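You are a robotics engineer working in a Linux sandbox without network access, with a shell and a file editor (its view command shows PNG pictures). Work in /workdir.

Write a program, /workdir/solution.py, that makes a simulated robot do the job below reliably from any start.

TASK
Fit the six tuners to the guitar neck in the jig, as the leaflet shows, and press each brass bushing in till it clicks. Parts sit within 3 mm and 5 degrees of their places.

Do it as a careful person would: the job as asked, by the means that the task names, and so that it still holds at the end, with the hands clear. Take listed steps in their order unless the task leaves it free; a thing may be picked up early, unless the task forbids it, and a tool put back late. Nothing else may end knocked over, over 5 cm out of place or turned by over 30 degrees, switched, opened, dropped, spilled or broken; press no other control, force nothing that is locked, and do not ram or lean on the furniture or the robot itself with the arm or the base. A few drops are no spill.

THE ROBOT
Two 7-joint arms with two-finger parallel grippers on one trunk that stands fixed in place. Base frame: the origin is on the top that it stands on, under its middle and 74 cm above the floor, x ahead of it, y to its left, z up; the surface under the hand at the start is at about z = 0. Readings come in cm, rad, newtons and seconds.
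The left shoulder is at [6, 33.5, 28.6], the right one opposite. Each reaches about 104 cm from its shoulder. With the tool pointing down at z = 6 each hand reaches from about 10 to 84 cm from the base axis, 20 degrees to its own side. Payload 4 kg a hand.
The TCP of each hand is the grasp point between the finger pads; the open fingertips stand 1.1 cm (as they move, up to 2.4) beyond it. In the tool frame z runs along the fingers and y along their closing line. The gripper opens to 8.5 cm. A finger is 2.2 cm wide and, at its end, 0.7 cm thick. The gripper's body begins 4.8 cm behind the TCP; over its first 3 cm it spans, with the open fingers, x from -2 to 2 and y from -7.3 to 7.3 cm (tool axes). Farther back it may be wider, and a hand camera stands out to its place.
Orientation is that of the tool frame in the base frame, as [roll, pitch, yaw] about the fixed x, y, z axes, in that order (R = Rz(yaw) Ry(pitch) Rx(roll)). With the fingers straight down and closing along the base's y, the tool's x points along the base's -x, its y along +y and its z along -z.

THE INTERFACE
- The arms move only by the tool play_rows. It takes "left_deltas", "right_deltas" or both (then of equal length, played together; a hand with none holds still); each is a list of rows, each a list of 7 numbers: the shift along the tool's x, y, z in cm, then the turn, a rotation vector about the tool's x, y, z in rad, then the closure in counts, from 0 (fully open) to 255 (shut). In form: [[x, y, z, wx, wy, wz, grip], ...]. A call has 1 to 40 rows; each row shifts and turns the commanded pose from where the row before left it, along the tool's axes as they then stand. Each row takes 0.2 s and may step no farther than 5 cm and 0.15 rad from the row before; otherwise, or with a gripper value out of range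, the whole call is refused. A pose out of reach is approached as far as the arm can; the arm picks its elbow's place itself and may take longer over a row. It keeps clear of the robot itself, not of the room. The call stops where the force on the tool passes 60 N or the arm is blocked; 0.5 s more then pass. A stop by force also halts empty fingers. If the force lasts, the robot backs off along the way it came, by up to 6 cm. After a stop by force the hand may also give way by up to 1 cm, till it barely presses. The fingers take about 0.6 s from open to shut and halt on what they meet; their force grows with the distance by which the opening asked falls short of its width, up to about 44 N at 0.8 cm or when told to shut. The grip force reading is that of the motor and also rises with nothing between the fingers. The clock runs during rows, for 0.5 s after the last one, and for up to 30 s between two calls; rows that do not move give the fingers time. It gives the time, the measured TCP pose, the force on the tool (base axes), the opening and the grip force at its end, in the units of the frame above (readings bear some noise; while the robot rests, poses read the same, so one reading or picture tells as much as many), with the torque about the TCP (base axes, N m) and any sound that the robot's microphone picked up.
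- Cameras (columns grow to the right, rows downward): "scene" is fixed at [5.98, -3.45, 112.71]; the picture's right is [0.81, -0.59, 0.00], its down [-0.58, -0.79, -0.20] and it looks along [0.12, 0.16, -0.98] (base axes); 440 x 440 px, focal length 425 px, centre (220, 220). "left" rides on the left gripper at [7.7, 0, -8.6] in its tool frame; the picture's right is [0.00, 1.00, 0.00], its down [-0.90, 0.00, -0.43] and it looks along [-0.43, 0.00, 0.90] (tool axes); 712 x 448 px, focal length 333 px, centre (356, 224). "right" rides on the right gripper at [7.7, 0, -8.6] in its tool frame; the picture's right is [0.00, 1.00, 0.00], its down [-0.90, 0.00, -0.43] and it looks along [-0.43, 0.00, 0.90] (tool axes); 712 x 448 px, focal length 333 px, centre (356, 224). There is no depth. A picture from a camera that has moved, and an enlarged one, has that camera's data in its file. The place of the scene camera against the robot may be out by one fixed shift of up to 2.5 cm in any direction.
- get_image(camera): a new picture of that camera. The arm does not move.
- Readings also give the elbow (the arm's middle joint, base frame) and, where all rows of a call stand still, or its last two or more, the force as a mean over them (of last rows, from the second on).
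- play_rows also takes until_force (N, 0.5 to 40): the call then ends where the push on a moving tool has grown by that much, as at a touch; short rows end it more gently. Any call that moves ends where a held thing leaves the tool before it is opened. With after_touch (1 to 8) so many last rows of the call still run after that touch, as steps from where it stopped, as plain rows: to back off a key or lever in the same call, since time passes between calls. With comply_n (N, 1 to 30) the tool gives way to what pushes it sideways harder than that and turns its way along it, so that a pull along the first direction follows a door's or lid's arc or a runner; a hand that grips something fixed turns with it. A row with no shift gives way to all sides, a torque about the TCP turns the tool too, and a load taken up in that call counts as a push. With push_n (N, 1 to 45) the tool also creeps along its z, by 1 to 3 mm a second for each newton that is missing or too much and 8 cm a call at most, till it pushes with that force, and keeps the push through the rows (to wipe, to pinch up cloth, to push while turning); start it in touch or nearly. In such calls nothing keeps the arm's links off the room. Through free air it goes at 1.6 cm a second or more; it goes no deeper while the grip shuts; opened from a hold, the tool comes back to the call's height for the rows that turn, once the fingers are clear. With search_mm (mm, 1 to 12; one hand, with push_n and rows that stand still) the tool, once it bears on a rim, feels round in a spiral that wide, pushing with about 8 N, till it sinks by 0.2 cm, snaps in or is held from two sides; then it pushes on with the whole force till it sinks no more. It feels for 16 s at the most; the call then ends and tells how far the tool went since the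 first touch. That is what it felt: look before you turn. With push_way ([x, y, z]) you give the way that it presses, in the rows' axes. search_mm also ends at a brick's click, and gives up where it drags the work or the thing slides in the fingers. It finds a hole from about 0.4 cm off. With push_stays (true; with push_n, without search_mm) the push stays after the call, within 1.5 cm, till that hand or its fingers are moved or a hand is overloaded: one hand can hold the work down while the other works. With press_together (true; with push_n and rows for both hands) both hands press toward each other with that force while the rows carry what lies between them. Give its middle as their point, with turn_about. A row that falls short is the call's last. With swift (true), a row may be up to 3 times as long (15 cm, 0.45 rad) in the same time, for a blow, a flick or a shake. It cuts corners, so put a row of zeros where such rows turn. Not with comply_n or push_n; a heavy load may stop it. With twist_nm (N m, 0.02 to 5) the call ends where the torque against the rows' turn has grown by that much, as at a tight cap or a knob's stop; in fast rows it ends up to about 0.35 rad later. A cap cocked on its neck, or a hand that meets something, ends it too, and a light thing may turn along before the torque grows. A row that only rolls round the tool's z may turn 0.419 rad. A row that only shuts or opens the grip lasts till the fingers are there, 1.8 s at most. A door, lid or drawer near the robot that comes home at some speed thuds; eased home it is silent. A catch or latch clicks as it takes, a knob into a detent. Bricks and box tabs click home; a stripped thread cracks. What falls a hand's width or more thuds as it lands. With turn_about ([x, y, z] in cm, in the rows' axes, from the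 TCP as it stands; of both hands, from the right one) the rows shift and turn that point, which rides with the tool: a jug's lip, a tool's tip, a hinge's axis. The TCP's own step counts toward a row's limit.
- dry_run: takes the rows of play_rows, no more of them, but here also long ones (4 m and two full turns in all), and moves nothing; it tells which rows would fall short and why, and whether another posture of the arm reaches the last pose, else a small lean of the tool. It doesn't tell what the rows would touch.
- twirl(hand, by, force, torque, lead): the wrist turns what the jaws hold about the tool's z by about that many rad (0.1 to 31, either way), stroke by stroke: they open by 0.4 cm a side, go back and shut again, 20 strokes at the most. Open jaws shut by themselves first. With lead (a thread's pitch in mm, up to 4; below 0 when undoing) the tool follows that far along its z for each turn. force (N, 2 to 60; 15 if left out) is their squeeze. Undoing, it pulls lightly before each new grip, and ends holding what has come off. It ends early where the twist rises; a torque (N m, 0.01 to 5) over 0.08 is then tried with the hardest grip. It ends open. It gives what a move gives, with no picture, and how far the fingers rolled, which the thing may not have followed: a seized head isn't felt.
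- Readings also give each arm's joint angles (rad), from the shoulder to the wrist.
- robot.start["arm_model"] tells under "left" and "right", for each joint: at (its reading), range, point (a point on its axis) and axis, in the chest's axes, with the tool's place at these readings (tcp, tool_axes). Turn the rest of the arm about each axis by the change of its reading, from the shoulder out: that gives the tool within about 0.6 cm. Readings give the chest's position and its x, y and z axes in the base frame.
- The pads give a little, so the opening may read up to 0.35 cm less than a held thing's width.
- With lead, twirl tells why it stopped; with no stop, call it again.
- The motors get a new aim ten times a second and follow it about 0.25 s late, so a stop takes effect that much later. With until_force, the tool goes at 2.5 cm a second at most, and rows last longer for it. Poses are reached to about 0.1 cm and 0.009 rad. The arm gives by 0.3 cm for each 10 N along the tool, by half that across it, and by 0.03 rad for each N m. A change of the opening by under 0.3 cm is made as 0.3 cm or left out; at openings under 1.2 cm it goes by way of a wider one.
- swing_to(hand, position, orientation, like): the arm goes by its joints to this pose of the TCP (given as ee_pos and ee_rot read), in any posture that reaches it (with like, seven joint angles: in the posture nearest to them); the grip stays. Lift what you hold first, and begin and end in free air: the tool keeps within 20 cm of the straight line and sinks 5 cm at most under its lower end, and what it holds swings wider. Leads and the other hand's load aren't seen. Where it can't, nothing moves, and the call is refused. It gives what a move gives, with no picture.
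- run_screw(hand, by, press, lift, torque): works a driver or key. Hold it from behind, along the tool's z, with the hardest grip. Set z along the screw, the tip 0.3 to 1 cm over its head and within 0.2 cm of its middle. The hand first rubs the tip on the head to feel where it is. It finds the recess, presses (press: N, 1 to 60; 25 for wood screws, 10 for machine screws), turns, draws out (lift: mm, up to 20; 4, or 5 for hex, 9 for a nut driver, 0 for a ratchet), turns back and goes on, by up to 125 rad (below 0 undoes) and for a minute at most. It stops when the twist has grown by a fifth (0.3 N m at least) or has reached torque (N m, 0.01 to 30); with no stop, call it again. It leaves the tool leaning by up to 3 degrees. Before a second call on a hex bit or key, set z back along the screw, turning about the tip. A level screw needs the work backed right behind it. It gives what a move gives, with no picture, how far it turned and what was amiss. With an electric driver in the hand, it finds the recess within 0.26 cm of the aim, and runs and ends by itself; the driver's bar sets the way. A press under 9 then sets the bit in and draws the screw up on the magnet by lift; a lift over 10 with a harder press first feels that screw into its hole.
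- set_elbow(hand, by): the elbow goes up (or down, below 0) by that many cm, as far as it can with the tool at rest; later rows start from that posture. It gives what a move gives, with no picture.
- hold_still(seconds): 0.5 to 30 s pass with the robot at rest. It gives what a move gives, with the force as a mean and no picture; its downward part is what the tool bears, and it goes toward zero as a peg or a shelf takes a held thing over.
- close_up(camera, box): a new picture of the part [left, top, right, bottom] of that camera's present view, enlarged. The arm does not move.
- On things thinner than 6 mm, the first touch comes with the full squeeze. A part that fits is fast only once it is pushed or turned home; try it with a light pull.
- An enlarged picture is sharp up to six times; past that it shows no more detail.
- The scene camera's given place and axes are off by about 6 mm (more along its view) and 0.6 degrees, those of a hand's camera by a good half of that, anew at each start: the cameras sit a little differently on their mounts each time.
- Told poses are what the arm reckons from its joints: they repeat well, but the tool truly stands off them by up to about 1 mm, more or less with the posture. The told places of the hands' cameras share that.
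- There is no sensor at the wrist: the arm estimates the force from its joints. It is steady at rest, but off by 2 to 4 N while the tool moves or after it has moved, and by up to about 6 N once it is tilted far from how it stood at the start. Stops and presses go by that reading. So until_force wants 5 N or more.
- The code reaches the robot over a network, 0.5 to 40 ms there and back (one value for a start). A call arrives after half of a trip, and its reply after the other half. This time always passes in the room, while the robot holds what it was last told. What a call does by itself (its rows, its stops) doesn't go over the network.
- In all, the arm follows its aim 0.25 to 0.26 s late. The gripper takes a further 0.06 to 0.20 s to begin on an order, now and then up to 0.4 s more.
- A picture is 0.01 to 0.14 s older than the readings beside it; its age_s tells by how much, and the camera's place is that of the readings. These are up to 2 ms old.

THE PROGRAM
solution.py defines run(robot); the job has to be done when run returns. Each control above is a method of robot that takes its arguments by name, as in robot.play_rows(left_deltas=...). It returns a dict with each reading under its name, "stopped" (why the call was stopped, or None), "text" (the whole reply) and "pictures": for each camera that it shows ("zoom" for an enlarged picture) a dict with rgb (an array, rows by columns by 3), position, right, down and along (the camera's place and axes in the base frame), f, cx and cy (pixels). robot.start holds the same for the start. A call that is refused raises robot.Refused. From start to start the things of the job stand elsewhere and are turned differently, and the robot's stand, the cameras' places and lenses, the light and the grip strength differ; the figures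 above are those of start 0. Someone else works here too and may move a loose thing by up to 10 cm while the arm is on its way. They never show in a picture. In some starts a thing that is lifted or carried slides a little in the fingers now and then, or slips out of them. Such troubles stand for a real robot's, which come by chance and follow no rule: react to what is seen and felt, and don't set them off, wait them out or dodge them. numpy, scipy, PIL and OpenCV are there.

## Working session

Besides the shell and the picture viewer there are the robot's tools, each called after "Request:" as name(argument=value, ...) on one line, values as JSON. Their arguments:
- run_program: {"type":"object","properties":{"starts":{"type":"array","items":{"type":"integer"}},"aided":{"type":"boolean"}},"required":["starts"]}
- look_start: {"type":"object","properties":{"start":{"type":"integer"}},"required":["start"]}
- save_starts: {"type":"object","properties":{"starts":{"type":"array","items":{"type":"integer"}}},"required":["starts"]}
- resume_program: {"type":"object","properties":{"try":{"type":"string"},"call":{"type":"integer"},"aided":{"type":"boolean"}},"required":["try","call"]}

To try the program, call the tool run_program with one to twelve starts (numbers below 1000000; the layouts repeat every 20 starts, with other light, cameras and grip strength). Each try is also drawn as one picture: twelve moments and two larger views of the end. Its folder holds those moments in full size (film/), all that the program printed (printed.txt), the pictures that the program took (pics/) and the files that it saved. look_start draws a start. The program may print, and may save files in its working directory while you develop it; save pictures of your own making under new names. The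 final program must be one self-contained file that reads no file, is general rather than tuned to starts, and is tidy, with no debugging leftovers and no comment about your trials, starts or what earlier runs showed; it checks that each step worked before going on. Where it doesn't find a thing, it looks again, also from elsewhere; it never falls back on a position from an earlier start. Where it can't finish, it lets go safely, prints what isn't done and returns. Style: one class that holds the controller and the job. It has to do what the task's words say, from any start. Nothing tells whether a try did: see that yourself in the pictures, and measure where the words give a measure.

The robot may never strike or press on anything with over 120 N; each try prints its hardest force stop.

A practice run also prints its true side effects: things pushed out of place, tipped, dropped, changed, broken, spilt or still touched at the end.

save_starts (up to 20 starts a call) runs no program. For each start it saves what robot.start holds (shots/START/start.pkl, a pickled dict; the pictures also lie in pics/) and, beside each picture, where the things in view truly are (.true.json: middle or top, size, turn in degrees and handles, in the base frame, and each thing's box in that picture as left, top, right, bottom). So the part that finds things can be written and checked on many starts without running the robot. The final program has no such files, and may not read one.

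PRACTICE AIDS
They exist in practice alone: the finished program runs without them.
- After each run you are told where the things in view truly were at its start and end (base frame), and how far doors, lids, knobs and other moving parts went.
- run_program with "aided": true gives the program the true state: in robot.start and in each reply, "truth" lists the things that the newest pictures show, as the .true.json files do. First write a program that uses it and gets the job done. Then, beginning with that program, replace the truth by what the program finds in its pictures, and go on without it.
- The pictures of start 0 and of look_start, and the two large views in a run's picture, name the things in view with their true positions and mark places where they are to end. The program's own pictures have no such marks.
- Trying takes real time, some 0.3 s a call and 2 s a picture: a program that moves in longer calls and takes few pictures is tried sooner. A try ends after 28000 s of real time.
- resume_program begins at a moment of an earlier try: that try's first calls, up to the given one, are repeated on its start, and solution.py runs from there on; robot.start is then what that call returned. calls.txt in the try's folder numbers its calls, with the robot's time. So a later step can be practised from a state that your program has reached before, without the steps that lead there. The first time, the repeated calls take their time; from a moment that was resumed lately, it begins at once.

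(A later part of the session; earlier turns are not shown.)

Request:
run_program(starts=[100,101,102,103,104,105,106,107,108,109])

```text
start 100: the program ran to its end; ended at 949 s after 484 calls; force stops 0; side effects: none; picture: runs/050_start100/film.png
truly, at the start (base frame, cm): fretted guitar neck middle [44.2, -10.2, 1.4], turned -92.0 degrees; tuner middle [47.7, 37.3, 1.9], turned -159.0 degrees; tuner middle [26.2, 37.3, 1.9], turned 131.0 degrees; tuner middle [38.1, 39.3, 1.9], turned 45.0 degrees; tuner middle [58.3, 26.9, 1.9], turned -90.0 degrees; tuner middle [38.9, 31.6, 1.9], turned 60.0 degrees; tuner middle [42.8, 51.0, 1.9], turned 9.0 degrees; brass bushing middle [53.4, 22.9, 0.6], turned 84.0 degrees; brass bushing middle [26.1, -20.3, 0.6], turned 69.0 degrees; brass bushing middle [26.0, -12.1, 0.7], turned 88.0 degrees; nut blanks carton middle [65.2, 42.0, 4.2], turned -93.0 degrees; leaflet middle [66.2, -0.3, 13.3], turned -91.0 degrees; fret wire carton middle [65.2, 60.0, 4.2], turned -88.0 degrees
truly, at the end (base frame, cm): fretted guitar neck middle [32.2, -3.6, 4.5], turned -90.0 degrees; tuner middle [36.0, 17.0, 3.9], turned 91.0 degrees; tuner middle [28.6, 21.0, 3.9], turned -91.0 degrees; tuner middle [28.8, 25.0, 3.9], turned -90.0 degrees; tuner middle [35.8, 21.0, 3.9], turned 92.0 degrees; tuner middle [28.4, 17.0, 3.9], turned -90.0 degrees; tuner middle [35.6, 25.0, 3.9], turned 90.0 degrees; brass bushing middle [29.9, 17.0, 4.4], turned 101.0 degrees; brass bushing middle [34.4, 17.0, 4.4], turned 114.0 degrees; brass bushing middle [30.1, 21.0, 4.4], turned -69.0 degrees; brass bushing middle [30.3, 25.0, 4.4], turned 63.0 degrees; brass bushing middle [34.2, 21.0, 4.4], turned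 17.0 degrees; brass bushing middle [34.0, 25.0, 4.4], turned 98.0 degrees
Setback: the tuner lies otherwise than was thought.
Setback: the bushing has moved.
The job is done.

start 101: the program ran to its end; ended at 1115 s after 545 calls; force stops 0; side effects: none; picture: runs/050_start101/film.png
truly, at the start (base frame, cm): fretted guitar neck middle [55.4, -12.7, 1.4], turned -45.0 degrees; tuner middle [10.9, 18.9, 1.9], turned -26.0 degrees; tuner middle [18.0, -17.1, 1.9], turned 71.0 degrees; tuner middle [23.3, 6.5, 1.9], turned 145.0 degrees; tuner middle [16.8, 10.7, 1.9], turned 9.0 degrees; tuner middle [26.4, 15.4, 1.9], turned -164.0 degrees; tuner middle [25.1, 24.2, 1.9], turned -162.0 degrees; brass bushing middle [42.8, 9.2, 0.6], turned -118.0 degrees; brass bushing middle [47.4, -14.3, 0.6], turned 108.0 degrees; brass bushing middle [24.4, -18.0, 0.6], turned 64.0 degrees; brass bushing middle [32.5, -30.4, 0.6], turned -78.0 degrees; brass bushing middle [36.6, -39.0, 0.6], turned 171.0 degrees; brass bushing middle [50.0, -39.0, 0.6], turned 38.0 degrees; leaflet middle [65.5, 6.0, 13.3], turned -45.0 degrees; nut blanks carton middle [37.6, 33.4, 4.2], turned -48.0 degrees
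truly, at the end (base frame, cm): fretted guitar neck middle [46.6, -22.3, 4.5], turned -45.0 degrees; tuner middle [28.8, 0.4, 3.9], turned 135.0 degrees; tuner middle [29.3, -10.4, 3.9], turned -45.0 degrees; tuner middle [26.6, -7.4, 3.9], turned -46.0 degrees; tuner middle [34.7, -5.0, 3.9], turned 135.0 degrees; tuner middle [23.9, -4.4, 3.9], turned -46.0 degrees; tuner middle [31.7, -2.3, 3.9], turned 135.0 degrees; brass bushing middle [25.1, -3.3, 4.4], turned -130.0 degrees; brass bushing middle [27.7, -6.3, 4.4], turned 50.0 degrees; brass bushing middle [30.4, -9.3, 4.4], turned 79.0 degrees; brass bushing middle [33.6, -6.1, 4.4], turned -108.0 degrees; brass bushing middle [30.6, -3.4, 4.4], turned -135.0 degrees; brass bushing middle [27.7, -0.7, 4.4], turned 48.0 degrees; fret wire carton middle [24.9, 46.1, 4.2], turned -43.0 degrees
the left hand cannot get there
Setback: the tuner slipped out of the fingers.
Setback: the tuner slipped out of the fingers.
Setback: the tuner lies otherwise than was thought.
The job is done.

start 102: the program ran to its end; ended at 1382 s after 685 calls; force stops 0; side effects: none; picture: runs/050_start102/film.png
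truly, at the start (base frame, cm): fretted guitar neck middle [64.0, -20.3, 1.4], turned -42.0 degrees; tuner middle [16.4, 13.4, 1.9], turned -151.0 degrees; tuner middle [22.0, -8.3, 1.9], turned -19.0 degrees; tuner middle [16.6, 1.8, 1.9], turned 32.0 degrees; tuner middle [17.5, -13.0, 1.9], turned -49.0 degrees; tuner middle [26.1, 23.0, 1.9], turned 9.0 degrees; brass bushing middle [35.0, -34.7, 0.6], turned -133.0 degrees; brass bushing middle [25.7, -33.6, 0.6], turned -33.0 degrees; brass bushing middle [58.5, -23.1, 0.6], turned -24.0 degrees; brass bushing middle [23.4, -19.4, 0.6], turned -148.0 degrees; brass bushing middle [27.1, -25.1, 0.6], turned 72.0 degrees; brass bushing middle [33.4, -29.0, 0.6], turned -180.0 degrees; leaflet middle [65.3, 5.2, 13.3], turned -49.0 degrees
truly, at the end (base frame, cm): fretted guitar neck middle [46.6, -22.2, 4.5], turned -45.0 degrees; tuner middle [31.7, -2.2, 3.9], turned 135.0 degrees; tuner middle [34.7, -4.9, 3.9], turned 136.0 degrees; tuner middle [29.3, -10.3, 3.9], turned -45.0 degrees; tuner middle [24.0, -4.4, 3.9], turned -45.0 degrees; tuner middle [26.7, -7.3, 3.9], turned -45.0 degrees; tuner middle [28.8, 0.4, 3.9], turned 135.0 degrees; brass bushing middle [30.7, -3.3, 4.4], turned -85.0 degrees; brass bushing middle [33.7, -6.0, 4.4], turned -35.0 degrees; brass bushing middle [27.7, -0.6, 4.4], turned 24.0 degrees; brass bushing middle [30.5, -9.2, 4.4], turned -124.0 degrees; brass bushing middle [27.8, -6.2, 4.4], turned 102.0 degrees; brass bushing middle [25.1, -3.3, 4.4], turned 142.0 degrees
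Setback: the tuner slipped out of the fingers.
Setback: no clear way for the left arm.
Setback: the tuner slipped out of the fingers.
Setback: the bushing slipped out of the fingers.
Setback: the bushing slipped out of the fingers.
Setback: the bushing slipped out of the fingers.
Setback: the bushing lies otherwise than was thought.
The job is done.

start 103: the program ran to its end; ended at 1117 s after 576 calls; force stops 0; side effects: none; picture: runs/050_start103/film.png
truly, at the start (base frame, cm): fretted guitar neck middle [52.7, -10.2, 1.4], turned -45.0 degrees; tuner middle [21.2, 18.6, 1.9], turned 8.0 degrees; tuner middle [20.5, -24.1, 1.9], turned -105.0 degrees; tuner middle [15.9, 23.5, 1.9], turned 147.0 degrees; tuner middle [-1.7, 15.0, 1.9], turned 69.0 degrees; tuner middle [18.2, 10.4, 1.9], turned 97.0 degrees; tuner middle [6.2, -10.3, 1.9], turned 47.0 degrees; brass bushing middle [60.8, -8.3, 0.6], turned -169.0 degrees; brass bushing middle [44.8, -41.4, 0.6], turned 85.0 degrees; leaflet middle [62.0, 9.2, 13.3], turned -43.0 degrees
truly, at the end (base frame, cm): fretted guitar neck middle [42.9, -18.7, 4.5], turned -45.0 degrees; tuner middle [20.4, -0.9, 3.9], turned -45.0 degrees; tuner middle [31.1, -1.4, 3.9], turned 136.0 degrees; tuner middle [28.1, 1.2, 3.9], turned 135.0 degrees; tuner middle [25.2, 3.9, 3.9], turned 135.0 degrees; tuner middle [25.7, -6.8, 3.9], turned -46.0 degrees; tuner middle [23.0, -3.9, 3.9], turned -45.0 degrees; brass bushing middle [26.8, -5.7, 4.4], turned 20.0 degrees; brass bushing middle [30.0, -2.5, 4.4], turned -175.0 degrees; brass bushing middle [24.1, 2.8, 4.4], turned 172.0 degrees; brass bushing middle [27.0, 0.1, 4.4], turned 112.0 degrees; brass bushing middle [24.1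, -2.7, 4.4], turned -95.0 degrees; brass bushing middle [21.4, 0.2, 4.4], turned -72.0 degrees; fret wire carton middle [21.4, 49.6, 4.2], turned -43.0 degrees
the right hand cannot get there
the left hand cannot get there
Setback: the bushing slipped out of the fingers.
Setback: the bushing sits badly in the fingers.
The job is done.

start 104: the program ran to its end; ended at 959 s after 513 calls; force stops 0; side effects: none; picture: runs/050_start104/film.png
truly, at the start (base frame, cm): fretted guitar neck middle [45.2, -3.1, 1.4], turned -90.0 degrees; tuner middle [35.5, 55.4, 1.9], turned 123.0 degrees; tuner middle [40.7, 45.9, 1.9], turned -75.0 degrees; tuner middle [13.7, 2.8, 1.9], turned 6.0 degrees; tuner middle [52.4, 17.2, 1.9], turned 160.0 degrees; tuner middle [44.9, 37.7, 1.9], turned 19.0 degrees; tuner middle [58.3, 27.5, 1.9], turned -67.0 degrees; brass bushing middle [30.1, 35.4, 0.6], turned -30.0 degrees; leaflet middle [65.6, 3.0, 13.3], turned -90.0 degrees; strap pins carton middle [65.2, -43.0, 21.0], turned -98.0 degrees; dots carton middle [65.2, -36.0, 4.2], turned -90.0 degrees; nut blanks carton middle [65.2, 42.0, 4.2], turned -93.0 degrees
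truly, at the end (base frame, cm): fretted guitar neck middle [32.2, -3.5, 4.5], turned -90.0 degrees; tuner middle [35.7, 25.0, 3.9], turned 90.0 degrees; tuner middle [35.8, 21.0, 3.9], turned 90.0 degrees; tuner middle [28.4, 17.0, 3.9], turned -89.0 degrees; tuner middle [28.6, 21.0, 3.9], turned -90.0 degrees; tuner middle [28.8, 25.0, 3.9], turned -90.0 degrees; tuner middle [36.0, 17.0, 3.9], turned 89.0 degrees; brass bushing middle [30.2, 21.1, 4.4], turned -103.0 degrees; brass bushing middle [30.0, 17.1, 4.4], turned 62.0 degrees; brass bushing middle [34.1, 25.1, 4.4], turned 94.0 degrees; brass bushing middle [30.4, 25.1, 4.4], turned -45.0 degrees; brass bushing middle [34.3, 21.1, 4.4], turned -81.0 degrees; brass bushing middle [34.5, 17.1, 4.4], turned -55.0 degrees
The job is done.

start 105: the program ran to its end; ended at 832 s after 431 calls; force stops 0; side effects: none; picture: runs/050_start105/film.png
truly, at the start (base frame, cm): fretted guitar neck middle [56.5, -16.2, 1.4], turned -44.0 degrees; tuner middle [27.2, 21.7, 1.9], turned -33.0 degrees; tuner middle [13.7, 8.7, 1.9], turned 158.0 degrees; tuner middle [45.8, 21.1, 1.9], turned -109.0 degrees; tuner middle [11.3, -16.1, 1.9], turned 8.0 degrees; tuner middle [28.7, 12.8, 1.9], turned 173.0 degrees; tuner middle [21.8, 15.6, 1.9], turned -10.0 degrees; brass bushing middle [14.3, -22.4, 0.6], turned 38.0 degrees; brass bushing middle [44.3, -35.3, 1.4], turned -140.0 degrees; leaflet middle [65.9, 0.3, 13.3], turned -48.0 degrees; nut blanks carton middle [37.6, 33.4, 4.2], turned -48.0 degrees
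truly, at the end (base frame, cm): fretted guitar neck middle [46.5, -22.3, 4.5], turned -45.0 degrees; tuner middle [31.7, -2.3, 3.9], turned 135.0 degrees; tuner middle [24.0, -4.4, 3.9], turned -45.0 degrees; tuner middle [28.8, 0.4, 3.9], turned 135.0 degrees; tuner middle [29.3, -10.3, 3.9], turned -46.0 degrees; tuner middle [26.6, -7.3, 3.9], turned -46.0 degrees; tuner middle [34.7, -5.0, 3.9], turned 135.0 degrees; brass bushing middle [25.1, -3.3, 4.4], turned 39.0 degrees; brass bushing middle [30.7, -3.4, 4.4], turned 55.0 degrees; brass bushing middle [30.4, -9.3, 4.4], turned 8.0 degrees; brass bushing middle [33.6, -6.1, 4.4], turned 146.0 degrees; brass bushing middle [27.7, -0.7, 4.4], turned -147.0 degrees; brass bushing middle [27.8, -6.3, 4.4], turned 153.0 degrees; fret wire carton middle [24.9, 46.1, 4.2], turned -43.0 degrees
Setback: the tuner lies otherwise than was thought.
The job is done.

start 106: the program ran to its end; ended at 860 s after 459 calls; force stops 0; side effects: none; picture: runs/050_start106/film.png
truly, at the start (base frame, cm): fretted guitar neck middle [58.3, -12.3, 1.4], turned -47.0 degrees; tuner middle [14.9, 21.1, 1.9], turned -141.0 degrees; tuner middle [3.5, -9.1, 1.9], turned 154.0 degrees; tuner middle [13.6, -15.7, 1.9], turned -82.0 degrees; tuner middle [23.0, 11.5, 1.9], turned -105.0 degrees; tuner middle [27.8, 20.0, 1.9], turned -48.0 degrees; tuner middle [11.0, -8.1, 1.9], turned -121.0 degrees; brass bushing middle [48.6, -13.4, 0.6], turned -125.0 degrees; brass bushing middle [43.5, -35.4, 1.4], turned 23.0 degrees; brass bushing middle [31.6, -29.9, 0.6], turned -124.0 degrees; leaflet middle [62.2, 8.7, 13.3], turned -48.0 degrees
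truly, at the end (base frame, cm): fretted guitar neck middle [46.5, -22.2, 4.5], turned -45.0 degrees; tuner middle [28.8, 0.4, 3.9], turned 135.0 degrees; tuner middle [31.7, -2.3, 3.9], turned 135.0 degrees; tuner middle [29.3, -10.3, 3.9], turned -45.0 degrees; tuner middle [23.9, -4.4, 3.9], turned -45.0 degrees; tuner middle [34.7, -5.0, 3.9], turned 135.0 degrees; tuner middle [26.6, -7.3, 3.9], turned -45.0 degrees; brass bushing middle [33.6, -6.0, 4.4], turned -144.0 degrees; brass bushing middle [27.7, -6.2, 4.4], turned 76.0 degrees; brass bushing middle [30.4, -9.2, 4.4], turned 6.0 degrees; brass bushing middle [27.7, -0.6, 4.4], turned 122.0 degrees; brass bushing middle [30.7, -3.3, 4.4], turned -111.0 degrees; brass bushing middle [25.1, -3.2, 4.4], turned -97.0 degrees; fret wire carton middle [24.9, 46.1, 4.2], turned -43.0 degrees
the left hand cannot get there
the left hand cannot get there
The job is done.

start 107: the program ran to its end; ended at 854 s after 431 calls; force stops 0; side effects: none; picture: runs/050_start107/film.png
truly, at the start (base frame, cm): fretted guitar neck middle [50.9, -4.1, 1.4], turned -46.0 degrees; tuner middle [22.5, -30.2, 1.9], turned -118.0 degrees; tuner middle [18.6, 19.6, 1.9], turned -104.0 degrees; tuner middle [17.5, 13.1, 1.9], turned 34.0 degrees; tuner middle [6.0, 6.9, 1.9], turned -48.0 degrees; tuner middle [14.6, 7.8, 1.9], turned 32.0 degrees; tuner middle [13.6, -4.8, 1.9], turned -127.0 degrees; brass bushing middle [15.9, -25.5, 0.6], turned -129.0 degrees; brass bushing middle [36.0, -38.2, 0.6], turned -111.0 degrees; brass bushing middle [36.7, -43.2, 0.6], turned -86.0 degrees; brass bushing middle [26.2, -26.9, 0.6], turned -176.0 degrees; brass bushing middle [45.9, -10.3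, 0.6], turned 26.0 degrees; leaflet middle [66.9, 3.2, 13.3], turned -45.0 degrees; nut blanks carton middle [37.6, 33.4, 4.2], turned -48.0 degrees
truly, at the end (base frame, cm): fretted guitar neck middle [46.6, -22.2, 4.5], turned -45.0 degrees; tuner middle [34.7, -5.0, 3.9], turned 136.0 degrees; tuner middle [31.7, -2.3, 3.9], turned 136.0 degrees; tuner middle [23.9, -4.4, 3.9], turned -46.0 degrees; tuner middle [28.7, 0.4, 3.9], turned 135.0 degrees; tuner middle [26.6, -7.4, 3.9], turned -45.0 degrees; tuner middle [29.3, -10.4, 3.9], turned -45.0 degrees; brass bushing middle [33.6, -6.1, 4.4], turned -151.0 degrees; brass bushing middle [27.7, -6.3, 4.4], turned -128.0 degrees; brass bushing middle [30.6, -3.4, 4.4], turned -62.0 degrees; brass bushing middle [27.7, -0.7, 4.4], turned -82.0 degrees; brass bushing middle [25.1, -3.3, 4.4], turned -131.0 degrees; brass bushing middle [30.4, -9.2, 4.4], turned -22.0 degrees; copper wire spool middle [-12.6, 79.3, 22.0], turned -45.0 degrees; fret wire carton middle [24.9, 46.1, 4.2], turned -43.0 degrees
Setback: the bushing lies otherwise than was thought.
The job is done.

start 108: the program ran to its end; ended at 715 s after 417 calls; force stops 0; side effects: none; picture: runs/050_start108/film.png
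truly, at the start (base frame, cm): fretted guitar neck middle [54.0, -10.1, 1.4], turned -45.0 degrees; tuner middle [7.2, -12.0, 1.9], turned 142.0 degrees; tuner middle [16.7, 6.2, 1.9], turned -70.0 degrees; tuner middle [42.6, 15.8, 1.9], turned 92.0 degrees; tuner middle [23.7, 12.4, 1.9], turned -115.0 degrees; tuner middle [32.8, 0.3, 1.9], turned -147.0 degrees; brass bushing middle [30.2, -31.5, 0.6], turned 101.0 degrees; brass bushing middle [27.3, -28.7, 0.6], turned 177.0 degrees; brass bushing middle [13.7, -5.3, 0.6], turned -178.0 degrees; brass bushing middle [23.2, -24.3, 0.6], turned 9.0 degrees; brass bushing middle [33.2, -45.4, 0.6], turned -101.0 degrees; brass bushing middle [24.3, -34.8, 0.6], turned -19.0 degrees; leaflet middle [68.3, 1.7, 13.3], turned -46.0 degrees; nut blanks carton middle [37.6, 33.4, 4.2], turned -48.0 degrees
truly, at the end (base frame, cm): fretted guitar neck middle [46.5, -22.2, 4.5], turned -45.0 degrees; tuner middle [31.7, -2.2, 3.9], turned 135.0 degrees; tuner middle [26.6, -7.3, 3.9], turned -47.0 degrees; tuner middle [34.7, -5.0, 3.9], turned 135.0 degrees; tuner middle [28.8, 0.5, 3.9], turned 135.0 degrees; tuner middle [23.9, -4.3, 3.9], turned -45.0 degrees; tuner middle [29.3, -10.3, 3.9], turned -45.0 degrees; brass bushing middle [33.6, -6.0, 4.4], turned 115.0 degrees; brass bushing middle [25.0, -3.2, 4.4], turned -176.0 degrees; brass bushing middle [27.7, -6.2, 4.4], turned 152.0 degrees; brass bushing middle [30.4, -9.2, 4.4], turned 24.0 degrees; brass bushing middle [27.7, -0.6, 4.4], turned -53.0 degrees; brass bushing middle [30.6, -3.3, 4.4], turned 11.0 degrees; fret wire carton middle [24.9, 46.1, 4.2], turned -43.0 degrees
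The job is done.

start 109: the program ran to its end; ended at 736 s after 413 calls; force stops 0; side effects: none; picture: runs/050_start109/film.png
truly, at the start (base frame, cm): fretted guitar neck middle [52.3, -0.2, 1.4], turned -88.0 degrees; tuner middle [40.1, 47.1, 1.9], turned 24.0 degrees; tuner middle [10.1, 19.9, 1.9], turned 140.0 degrees; tuner middle [16.3, 17.0, 1.9], turned -152.0 degrees; tuner middle [24.2, 30.4, 1.9], turned -158.0 degrees; tuner middle [50.6, 51.5, 1.9], turned 125.0 degrees; tuner middle [53.6, 35.9, 1.9], turned 95.0 degrees; brass bushing middle [43.7, 31.2, 0.6], turned -64.0 degrees; brass bushing middle [21.9, -9.5, 0.6], turned -25.0 degrees; brass bushing middle [23.8, 5.2, 0.6], turned 165.0 degrees; brass bushing middle [25.4, 23.5, 0.6], turned 104.0 degrees; brass bushing middle [43.3, 8.2, 0.6], turned -27.0 degrees; brass bushing middle [24.1, -16.3, 0.6], turned -134.0 degrees; nut blanks carton middle [70.2, 47.0, 4.2], turned -93.0 degrees; fret wire carton middle [70.2, 65.0, 4.2], turned -88.0 degrees; strap pins carton middle [70.2, -38.0, 21.0], turned -98.0 degrees
truly, at the end (base frame, cm): fretted guitar neck middle [37.2, 1.3, 4.5], turned -90.0 degrees; tuner middle [33.8, 30.0, 3.9], turned -91.0 degrees; tuner middle [40.6, 30.0, 3.9], turned 91.0 degrees; tuner middle [41.0, 21.9, 3.9], turned 90.0 degrees; tuner middle [33.4, 22.0, 3.9], turned -91.0 degrees; tuner middle [40.8, 26.0, 3.9], turned 91.0 degrees; tuner middle [33.6, 26.0, 3.9], turned -92.0 degrees; brass bushing middle [35.0, 21.9, 4.4], turned -97.0 degrees; brass bushing middle [39.3, 25.9, 4.4], turned -24.0 degrees; brass bushing middle [39.5, 21.9, 4.4], turned 165.0 degrees; brass bushing middle [35.2, 25.9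, 4.4], turned 106.0 degrees; brass bushing middle [35.4, 29.9, 4.4], turned -57.0 degrees; brass bushing middle [39.1, 29.9, 4.4], turned -28.0 degrees
The job is done.
```

```bash
cd /workdir; cmp solution.py dev/final_candidate2.py && echo same
```

```text
same
```

Request:
run_program(starts=[110,111,112,113,114,115,116,117,118,119])

```text
start 110: the program ran to its end; ended at 728 s after 419 calls; force stops 0; side effects: none; picture: runs/051_start110/film.png
truly, at the start (base frame, cm): fretted guitar neck middle [53.6, -3.8, 1.4], turned -91.0 degrees; tuner middle [36.1, 43.5, 1.9], turned -39.0 degrees; tuner middle [44.8, 38.3, 1.9], turned -148.0 degrees; tuner middle [19.5, 20.6, 1.9], turned -107.0 degrees; tuner middle [27.5, 53.8, 1.9], turned 4.0 degrees; tuner middle [66.9, 31.5, 1.9], turned 56.0 degrees; tuner middle [51.4, 51.0, 1.9], turned 0.0 degrees; brass bushing middle [31.6, -4.6, 0.6], turned -105.0 degrees; brass bushing middle [46.0, 6.3, 0.6], turned -24.0 degrees; nut blanks carton middle [70.2, 47.0, 4.2], turned -93.0 degrees; leaflet middle [70.1, 5.1, 13.3], turned -87.0 degrees; fret wire carton middle [70.2, 65.0, 4.2], turned -88.0 degrees
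truly, at the end (base frame, cm): fretted guitar neck middle [37.2, 1.3, 4.5], turned -90.0 degrees; tuner middle [33.8, 30.0, 3.9], turned -91.0 degrees; tuner middle [33.6, 26.0, 3.9], turned -90.0 degrees; tuner middle [33.4, 22.0, 3.9], turned -91.0 degrees; tuner middle [40.6, 30.0, 3.9], turned 91.0 degrees; tuner middle [41.0, 22.0, 3.9], turned 91.0 degrees; tuner middle [40.8, 26.0, 3.9], turned 91.0 degrees; brass bushing middle [39.5, 21.9, 4.4], turned -106.0 degrees; brass bushing middle [35.4, 29.9, 4.4], turned -180.0 degrees; brass bushing middle [39.1, 29.9, 4.4], turned 122.0 degrees; brass bushing middle [35.0, 21.9, 4.4], turned -24.0 degrees; brass bushing middle [35.2, 25.9, 4.4], turned -23.0 degrees; brass bushing middle [39.3, 25.9, 4.4], turned -125.0 degrees
The job is done.

start 111: the program ran to its end; ended at 882 s after 481 calls; force stops 0; side effects: none; picture: runs/051_start111/film.png
truly, at the start (base frame, cm): fretted guitar neck middle [34.1, -26.1, 1.4], turned -90.0 degrees; tuner middle [7.2, 15.6, 1.9], turned 72.0 degrees; tuner middle [12.2, -2.5, 1.9], turned -39.0 degrees; tuner middle [35.7, 13.1, 1.9], turned -101.0 degrees; tuner middle [39.0, 28.2, 1.9], turned 117.0 degrees; tuner middle [18.4, 18.9, 1.9], turned 169.0 degrees; tuner middle [25.4, 16.3, 1.9], turned -49.0 degrees; brass bushing middle [41.5, -18.0, 0.6], turned -34.0 degrees; brass bushing middle [14.3, -6.3, 0.6], turned -157.0 degrees; brass bushing middle [16.4, -19.6, 0.6], turned 10.0 degrees; brass bushing middle [15.4, -24.3, 0.6], turned 29.0 degrees; brass bushing middle [3.6, -16.7, 0.6], turned -51.0 degrees; strap pins carton middle [55.2, -63.0, 21.0], turned -98.0 degrees; dots carton middle [55.2, -56.0,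 4.2], turned -90.0 degrees; leaflet middle [55.6, -17.0, 13.3], turned -90.0 degrees; nut blanks carton middle [55.2, 22.0, 4.2], turned -93.0 degrees
truly, at the end (base frame, cm): fretted guitar neck middle [22.1, -23.6, 4.5], turned -90.0 degrees; tuner middle [25.8, 1.0, 3.9], turned 90.0 degrees; tuner middle [18.4, -3.0, 3.9], turned -91.0 degrees; tuner middle [26.0, -3.1, 3.9], turned 89.0 degrees; tuner middle [25.6, 5.0, 3.9], turned 91.0 degrees; tuner middle [18.6, 1.0, 3.9], turned -90.0 degrees; tuner middle [18.8, 5.0, 3.9], turned -90.0 degrees; brass bushing middle [24.4, -3.0, 4.4], turned -47.0 degrees; brass bushing middle [24.2, 1.0, 4.4], turned -86.0 degrees; brass bushing middle [24.1, 5.0, 4.4], turned -22.0 degrees; brass bushing middle [19.9, -3.0, 4.4], turned 34.0 degrees; brass bushing middle [20.4, 5.0, 4.4], turned 22.0 degrees; brass bushing middle [20.1, 1.0, 4.4], turned -51.0 degrees
the left hand cannot get there
the right hand cannot get there
Setback: the bushing lies otherwise than was thought.
The job is done.

start 112: the program ran to its end; ended at 1543 s after 749 calls; force stops 0; side effects: none; picture: runs/051_start112/film.png
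truly, at the start (base frame, cm): fretted guitar neck middle [48.4, -5.0, 1.4], turned -88.0 degrees; tuner middle [36.6, 35.5, 1.9], turned -90.0 degrees; tuner middle [45.3, 38.5, 1.9], turned -90.0 degrees; tuner middle [58.2, 40.9, 1.9], turned 63.0 degrees; tuner middle [46.5, 46.0, 1.9], turned 34.0 degrees; tuner middle [32.5, 46.5, 1.9], turned 76.0 degrees; tuner middle [56.6, 50.7, 1.9], turned -28.0 degrees; brass bushing middle [58.1, 12.9, 0.6], turned 43.0 degrees; brass bushing middle [19.9, 29.1, 0.6], turned -119.0 degrees; brass bushing middle [20.8, -6.1, 0.6], turned 15.0 degrees; brass bushing middle [16.2, 27.2, 0.6], turned 125.0 degrees; brass bushing middle [22.2, 24.3, 0.6], turned 117.0 degrees; brass bushing middle [20.1, -13.5, 0.6], turned -10.0 degrees; leaflet middle [71.2, 7.9, 13.3], turned -90.0 degrees; nut blanks carton middle [70.2, 47.0, 4.2], turned -93.0 degrees; strap pins carton middle [70.2, -38.0, 21.0], turned -98.0 degrees
truly, at the end (base frame, cm): fretted guitar neck middle [37.3, -0.3, 6.1], turned -90.0 degrees; tuner middle [33.5, 22.0, 3.9], turned -90.0 degrees; tuner middle [33.7, 26.0, 3.9], turned -90.0 degrees; tuner middle [40.8, 26.0, 3.9], turned 90.0 degrees; tuner middle [41.0, 22.0, 3.9], turned 90.0 degrees; tuner middle [33.9, 30.0, 3.9], turned -90.0 degrees; tuner middle [40.6, 29.9, 3.9], turned 90.0 degrees; brass bushing middle [39.6, 20.3, 7.0], turned 61.0 degrees; brass bushing middle [35.4, 24.3, 7.2], turned -175.0 degrees; brass bushing middle [36.1, 17.8, 7.5], turned 88.0 degrees; brass bushing middle [35.6, 28.3, 7.4], turned 57.0 degrees; brass bushing middle [35.1, 20.3, 7.0], turned 75.0 degrees; brass bushing middle [39.5, 24.3, 7.2], turned 24.0 degrees
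Setback: the bushing does not lie in its seat.
Setback: the bushing lies otherwise than was thought.
Setback: the bushing slipped out of the fingers.
Setback: the bushing is not where it was.
Setback: the bushing lies otherwise than was thought.
Setback: the fingers do not get round the bushing.
Setback: the fingers do not get round the bushing.
Setback: the fingers do not get round the bushing.
Setback: the fingers do not get round the bushing.
Setback: the fingers do not get round the bushing.
Setback: the fingers do not get round the bushing.
Setback: the fingers do not get round the bushing.
Setback: the fingers do not get round the bushing.
Setback: the fingers do not get round the bushing.
Setback: the fingers do not get round the bushing.
Setback: the fingers do not get round the bushing.
Setback: the fingers do not get round the bushing.
Setback: the fingers do not get round the bushing.
Setback: the fingers do not get round the bushing.
Setback: the fingers do not get round the bushing.
Setback: the fingers do not get round the bushing.
Setback: the fingers do not get round the bushing.
Setback: the fingers do not get round the bushing.
Setback: the fingers do not get round the bushing.
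Setback: the fingers do not get round the bushing.
Setback: the fingers do not get round the bushing.
Setback: the fingers do not get round the bushing.
Setback: the fingers do not get round the bushing.
Not done: bushing (far row, place 3)

start 113: the program ran to its end; ended at 1044 s after 478 calls; force stops 0; side effects: none; picture: runs/051_start113/film.png
truly, at the start (base frame, cm): fretted guitar neck middle [53.3, -7.8, 1.4], turned -46.0 degrees; tuner middle [16.1, -12.5, 1.9], turned -137.0 degrees; tuner middle [12.3, -1.0, 1.9], turned -160.0 degrees; tuner middle [19.7, -19.5, 1.9], turned 150.0 degrees; tuner middle [19.2, 6.3, 1.9], turned 92.0 degrees; tuner middle [13.9, 13.3, 1.9], turned 135.0 degrees; tuner middle [26.7, 21.9, 1.9], turned 67.0 degrees; brass bushing middle [62.5, -30.2, 0.6], turned -180.0 degrees; brass bushing middle [45.4, -42.6, 0.6], turned -12.0 degrees; brass bushing middle [35.4, -39.5, 0.6], turned -105.0 degrees; brass bushing middle [23.4, -34.7, 0.6], turned -62.0 degrees; brass bushing middle [32.1, -36.9, 0.6], turned -29.0 degrees; leaflet middle [60.4, 8.1, 13.3], turned -46.0 degrees
truly, at the end (base frame, cm): fretted guitar neck middle [46.5, -22.2, 4.5], turned -45.0 degrees; tuner middle [29.3, -10.3, 3.9], turned -45.0 degrees; tuner middle [26.6, -7.3, 3.9], turned -46.0 degrees; tuner middle [34.7, -4.9, 3.9], turned 135.0 degrees; tuner middle [23.9, -4.4, 3.9], turned -46.0 degrees; tuner middle [31.7, -2.2, 3.9], turned 135.0 degrees; tuner middle [28.7, 0.4, 3.9], turned 135.0 degrees; brass bushing middle [27.7, -6.3, 4.4], turned -36.0 degrees; brass bushing middle [33.5, -6.0, 4.4], turned -178.0 degrees; brass bushing middle [30.6, -3.4, 4.4], turned 22.0 degrees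; brass bushing middle [25.0, -3.3, 4.4], turned -52.0 degrees; brass bushing middle [27.6, -0.7, 4.4], turned -81.0 degrees; brass bushing middle [30.4, -9.2, 4.4], turned 41.0 degrees; copper wire spool middle [-12.6, 79.3, 22.0], turned -45.0 degrees; fret wire carton middle [24.9, 46.1, 4.2], turned -43.0 degrees
Setback: the bushing has moved.
The job is done.

start 114: the program ran to its end; ended at 1091 s after 597 calls; force stops 0; side effects: none; picture: runs/051_start114/film.png
truly, at the start (base frame, cm): fretted guitar neck middle [51.6, -7.1, 1.4], turned -94.0 degrees; tuner middle [32.1, 35.0, 1.9], turned 111.0 degrees; tuner middle [37.8, 47.7, 1.9], turned -26.0 degrees; tuner middle [16.9, 19.1, 1.9], turned -64.0 degrees; tuner middle [49.1, 41.4, 1.9], turned -82.0 degrees; tuner middle [56.4, 46.6, 1.9], turned 148.0 degrees; tuner middle [15.9, 33.3, 1.9], turned 40.0 degrees; brass bushing middle [21.3, -7.5, 0.6], turned -110.0 degrees; brass bushing middle [20.9, 24.8, 0.6], turned -51.0 degrees; brass bushing middle [27.6, 27.2, 0.6], turned 165.0 degrees; brass bushing middle [14.4, -8.9, 0.6], turned 37.0 degrees; brass bushing middle [19.3, 9.4, 0.6], turned -13.0 degrees; brass bushing middle [29.3, 19.9, 0.6], turned 19.0 degrees; fret wire carton middle [70.2, 65.0, 4.2], turned -88.0 degrees; nut blanks carton middle [70.2, 47.0, 4.2], turned -93.0 degrees; leaflet middle [70.3, 2.8, 13.3], turned -93.0 degrees
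truly, at the end (base frame, cm): fretted guitar neck middle [37.2, 1.4, 4.5], turned -90.0 degrees; tuner middle [33.4, 22.1, 3.9], turned -91.0 degrees; tuner middle [40.7, 30.0, 3.9], turned 90.0 degrees; tuner middle [33.6, 26.0, 3.9], turned -89.0 degrees; tuner middle [33.8, 30.1, 3.9], turned -91.0 degrees; tuner middle [40.8, 26.0, 3.9], turned 90.0 degrees; tuner middle [41.0, 22.0, 3.9], turned 89.0 degrees; brass bushing middle [39.3, 26.0, 4.4], turned 174.0 degrees; brass bushing middle [35.4, 30.0, 4.4], turned -67.0 degrees; brass bushing middle [35.2, 26.0, 4.4], turned 158.0 degrees; brass bushing middle [39.1, 30.0, 4.4], turned 29.0 degrees; brass bushing middle [39.5, 22.0, 4.4], turned -40.0 degrees; brass bushing middle [35.0, 22.0, 4.4], turned 56.0 degrees
Setback: the tuner slipped out of the fingers.
Setback: the tuner has moved.
Setback: the tuner slipped out of the fingers.
Setback: the tuner slipped out of the fingers.
Setback: the bushing has moved.
The job is done.

start 115: the program ran to its end; ended at 868 s after 467 calls; force stops 0; side effects: none; picture: runs/051_start115/film.png
truly, at the start (base frame, cm): fretted guitar neck middle [45.1, -15.1, 1.4], turned -95.0 degrees; tuner middle [43.3, 48.7, 1.9], turned -13.0 degrees; tuner middle [13.3, 14.0, 1.9], turned 111.0 degrees; tuner middle [6.8, 19.5, 1.9], turned 93.0 degrees; tuner middle [25.4, 28.1, 1.9], turned -27.0 degrees; tuner middle [26.3, 37.2, 1.9], turned -85.0 degrees; tuner middle [41.8, 34.6, 1.9], turned 96.0 degrees; strap pins carton middle [65.2, -43.0, 21.0], turned -98.0 degrees; dots carton middle [65.2, -36.0, 4.2], turned -90.0 degrees; leaflet middle [65.0, 8.3, 13.3], turned -92.0 degrees; ferrules carton middle [65.2, -54.0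, 4.2], turned -87.0 degrees
truly, at the end (base frame, cm): fretted guitar neck middle [32.3, -3.6, 4.5], turned -90.0 degrees; tuner middle [35.9, 21.0, 3.9], turned 90.0 degrees; tuner middle [35.7, 25.1, 3.9], turned 90.0 degrees; tuner middle [36.1, 17.0, 3.9], turned 90.0 degrees; tuner middle [28.5, 17.0, 3.9], turned -90.0 degrees; tuner middle [28.7, 21.0, 3.9], turned -90.0 degrees; tuner middle [28.9, 25.1, 3.9], turned -90.0 degrees; brass bushing middle [30.4, 25.0, 4.4], turned -171.0 degrees; brass bushing middle [34.1, 25.0, 4.4], turned 143.0 degrees; brass bushing middle [34.5, 17.0, 4.4], turned 33.0 degrees; brass bushing middle [30.2, 21.0, 4.4], turned -172.0 degrees; brass bushing middle [30.0, 17.0, 4.4], turned 83.0 degrees; brass bushing middle [34.3, 21.0, 4.4], turned 39.0 degrees
Setback: the tuner slipped out of the fingers.
Setback: the tuner slipped out of the fingers.
Setback: the tuner slipped out of the fingers.
Setback: the bushing lies otherwise than was thought.
Setback: the bushing lies otherwise than was thought.
The job is done.

start 116: the program ran to its end; ended at 777 s after 427 calls; force stops 0; side effects: none; picture: runs/051_start116/film.png
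truly, at the start (base frame, cm): fretted guitar neck middle [52.0, 0.9, 1.4], turned 91.0 degrees; tuner middle [39.3, 42.7, 1.9], turned 117.0 degrees; tuner middle [17.6, 34.4, 1.9], turned 126.0 degrees; tuner middle [20.4, 27.5, 1.9], turned -66.0 degrees; tuner middle [42.6, 48.9, 1.9], turned 175.0 degrees; tuner middle [51.2, 50.9, 1.9], turned 102.0 degrees; tuner middle [53.0, 43.1, 1.9], turned -81.0 degrees; brass bushing middle [28.2, 42.0, 0.6], turned 114.0 degrees; brass bushing middle [20.5, 18.7, 0.6], turned 0.0 degrees; brass bushing middle [21.2, 10.5, 0.6], turned 125.0 degrees; brass bushing middle [30.1, 1.0, 0.6], turned -126.0 degrees; brass bushing middle [44.4, 1.2, 0.6], turned 123.0 degrees; brass bushing middle [28.7, -12.9, 0.6], turned 84.0 degrees; nut blanks carton middle [70.2, 47.0, 4.2], turned -93.0 degrees; leaflet middle [69.1, 13.5, 13.3], turned -92.0 degrees; fret wire carton middle [70.2, 65.0, 4.2], turned -88.0 degrees
truly, at the end (base frame, cm): fretted guitar neck middle [37.3, 1.4, 4.5], turned -90.0 degrees; tuner middle [33.7, 26.0, 3.9], turned -90.0 degrees; tuner middle [41.1, 22.0, 3.9], turned 90.0 degrees; tuner middle [33.5, 22.0, 3.9], turned -90.0 degrees; tuner middle [33.9, 30.0, 3.9], turned -90.0 degrees; tuner middle [40.7, 30.0, 3.9], turned 90.0 degrees; tuner middle [40.9, 26.0, 3.9], turned 90.0 degrees; brass bushing middle [35.2, 26.0, 4.4], turned 112.0 degrees; brass bushing middle [35.0, 22.0, 4.4], turned -13.0 degrees; brass bushing middle [35.4, 30.0, 4.4], turned -137.0 degrees; brass bushing middle [39.3, 26.0, 4.4], turned -81.0 degrees; brass bushing middle [39.5, 22.0, 4.4], turned 93.0 degrees; brass bushing middle [39.1, 30.0, 4.4], turned 107.0 degrees
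Setback: the bushing lies otherwise than was thought.
The job is done.

start 117: the program ran to its end; ended at 765 s after 435 calls; force stops 0; side effects: none; picture: runs/051_start117/film.png
truly, at the start (base frame, cm): fretted guitar neck middle [50.3, -36.3, 1.4], turned -90.0 degrees; tuner middle [30.9, -4.4, 1.9], turned -168.0 degrees; tuner middle [48.6, -0.1, 1.9], turned -98.0 degrees; tuner middle [15.2, -15.1, 1.9], turned -74.0 degrees; tuner middle [56.7, -9.9, 1.9], turned 1.0 degrees; tuner middle [59.5, 2.9, 1.9], turned 7.0 degrees; tuner middle [50.4, 19.5, 1.9], turned -55.0 degrees; brass bushing middle [43.5, -46.5, 0.6], turned -145.0 degrees; brass bushing middle [42.3, -2.7, 0.6], turned 78.0 degrees; brass bushing middle [30.4, -40.4, 0.6], turned -43.0 degrees; dots carton middle [70.2, -71.0, 4.2], turned -90.0 degrees; nut blanks carton middle [70.2, 7.0, 4.2], turned -93.0 degrees; leaflet middle [71.3, -32.3, 13.3], turned -90.0 degrees
truly, at the end (base frame, cm): fretted guitar neck middle [37.2, -38.6, 4.5], turned -90.0 degrees; tuner middle [33.4, -18.0, 3.9], turned -89.0 degrees; tuner middle [33.9, -10.0, 3.9], turned -90.0 degrees; tuner middle [33.7, -14.0, 3.9], turned -90.0 degrees; tuner middle [41.0, -18.0, 3.9], turned 90.0 degrees; tuner middle [40.9, -14.0, 3.9], turned 91.0 degrees; tuner middle [40.7, -10.0, 3.9], turned 90.0 degrees; brass bushing middle [39.3, -14.0, 4.4], turned -144.0 degrees; brass bushing middle [35.2, -14.0, 4.4], turned -131.0 degrees; brass bushing middle [35.0, -18.0, 4.4], turned 25.0 degrees; brass bushing middle [39.1, -10.0, 4.4], turned 143.0 degrees; brass bushing middle [35.4, -10.0, 4.4], turned -80.0 degrees; brass bushing middle [39.5, -18.0, 4.4],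 turned -42.0 degrees
The job is done.

start 118: the program ran to its end; ended at 739 s after 432 calls; force stops 0; side effects: none; picture: runs/051_start118/film.png
truly, at the start (base frame, cm): fretted guitar neck middle [43.2, -13.0, 1.4], turned -91.0 degrees; tuner middle [32.1, 40.4, 1.9], turned 57.0 degrees; tuner middle [24.0, 20.5, 1.9], turned -167.0 degrees; tuner middle [48.0, 54.0, 1.9], turned -78.0 degrees; tuner middle [13.1, 26.1, 1.9], turned -62.0 degrees; tuner middle [48.0, 23.9, 1.9], turned -111.0 degrees; tuner middle [45.0, 33.8, 1.9], turned 162.0 degrees; brass bushing middle [50.7, 8.6, 0.6], turned 40.0 degrees; leaflet middle [65.6, 3.0, 13.3], turned -90.0 degrees; nut blanks carton middle [65.2, 42.0, 4.2], turned -93.0 degrees; fret wire carton middle [65.2, 60.0, 4.2], turned -88.0 degrees
truly, at the end (base frame, cm): fretted guitar neck middle [32.3, -3.6, 4.5], turned -90.0 degrees; tuner middle [35.9, 21.1, 3.9], turned 90.0 degrees; tuner middle [28.4, 17.0, 3.9], turned -90.0 degrees; tuner middle [35.6, 25.1, 3.9], turned 90.0 degrees; tuner middle [28.6, 21.0, 3.9], turned -89.0 degrees; tuner middle [36.0, 17.0, 3.9], turned 89.0 degrees; tuner middle [28.8, 25.0, 3.9], turned -90.0 degrees; brass bushing middle [30.2, 21.0, 4.4], turned 55.0 degrees; brass bushing middle [30.0, 17.0, 4.4], turned -112.0 degrees; brass bushing middle [34.3, 21.0, 4.4], turned -36.0 degrees; brass bushing middle [34.1, 25.0, 4.4], turned -130.0 degrees; brass bushing middle [30.4, 25.0, 4.4], turned 28.0 degrees
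The job is done.

start 119: the program ran to its end; ended at 760 s after 441 calls; force stops 0; side effects: none; picture: runs/051_start119/film.png
truly, at the start (base frame, cm): fretted guitar neck middle [55.5, -14.7, 1.4], turned -44.0 degrees; tuner middle [20.6, 12.7, 1.9], turned 49.0 degrees; tuner middle [16.9, -19.4, 1.9], turned 7.0 degrees; tuner middle [16.7, 6.5, 1.9], turned -43.0 degrees; tuner middle [21.5, -10.8, 1.9], turned 35.0 degrees; tuner middle [13.3, 19.4, 1.9], turned -2.0 degrees; tuner middle [11.8, -3.8, 1.9], turned -75.0 degrees; brass bushing middle [50.5, 1.9, 0.6], turned -16.0 degrees; brass bushing middle [45.3, -40.8, 0.6], turned -171.0 degrees; brass bushing middle [36.9, -21.7, 0.6], turned -94.0 degrees; brass bushing middle [37.3, -39.4, 0.6], turned 104.0 degrees; brass bushing middle [24.2, -26.1, 0.6], turned 148.0 degrees; brass bushing middle [37.4, -32.4, 0.6], turned -148.0 degrees; leaflet middle [65.5, 6.0, 13.3], turned -45.0 degrees
truly, at the end (base frame, cm): fretted guitar neck middle [46.5, -22.2, 4.5], turned -45.0 degrees; tuner middle [34.6, -5.0, 3.9], turned 135.0 degrees; tuner middle [23.9, -4.4, 3.9], turned -45.0 degrees; tuner middle [28.7, 0.3, 3.9], turned 135.0 degrees; tuner middle [29.3, -10.4, 3.9], turned -45.0 degrees; tuner middle [31.7, -2.2, 3.9], turned 135.0 degrees; tuner middle [26.6, -7.4, 3.9], turned -45.0 degrees; brass bushing middle [25.0, -3.3, 4.4], turned -37.0 degrees; brass bushing middle [27.6, -0.7, 4.4], turned -158.0 degrees; brass bushing middle [30.4, -9.3, 4.4], turned -160.0 degrees; brass bushing middle [30.6, -3.4, 4.4], turned 153.0 degrees; brass bushing middle [27.7, -6.3, 4.4], turned 162.0 degrees; brass bushing middle [33.5, -6.1, 4.4],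 turned -94.0 degrees; copper wire spool middle [-12.6, 79.3, 22.0], turned -45.0 degrees; fret wire carton middle [24.9, 46.1, 4.2], turned -43.0 degrees
Setback: the tuner slipped out of the fingers.
The job is done.
```

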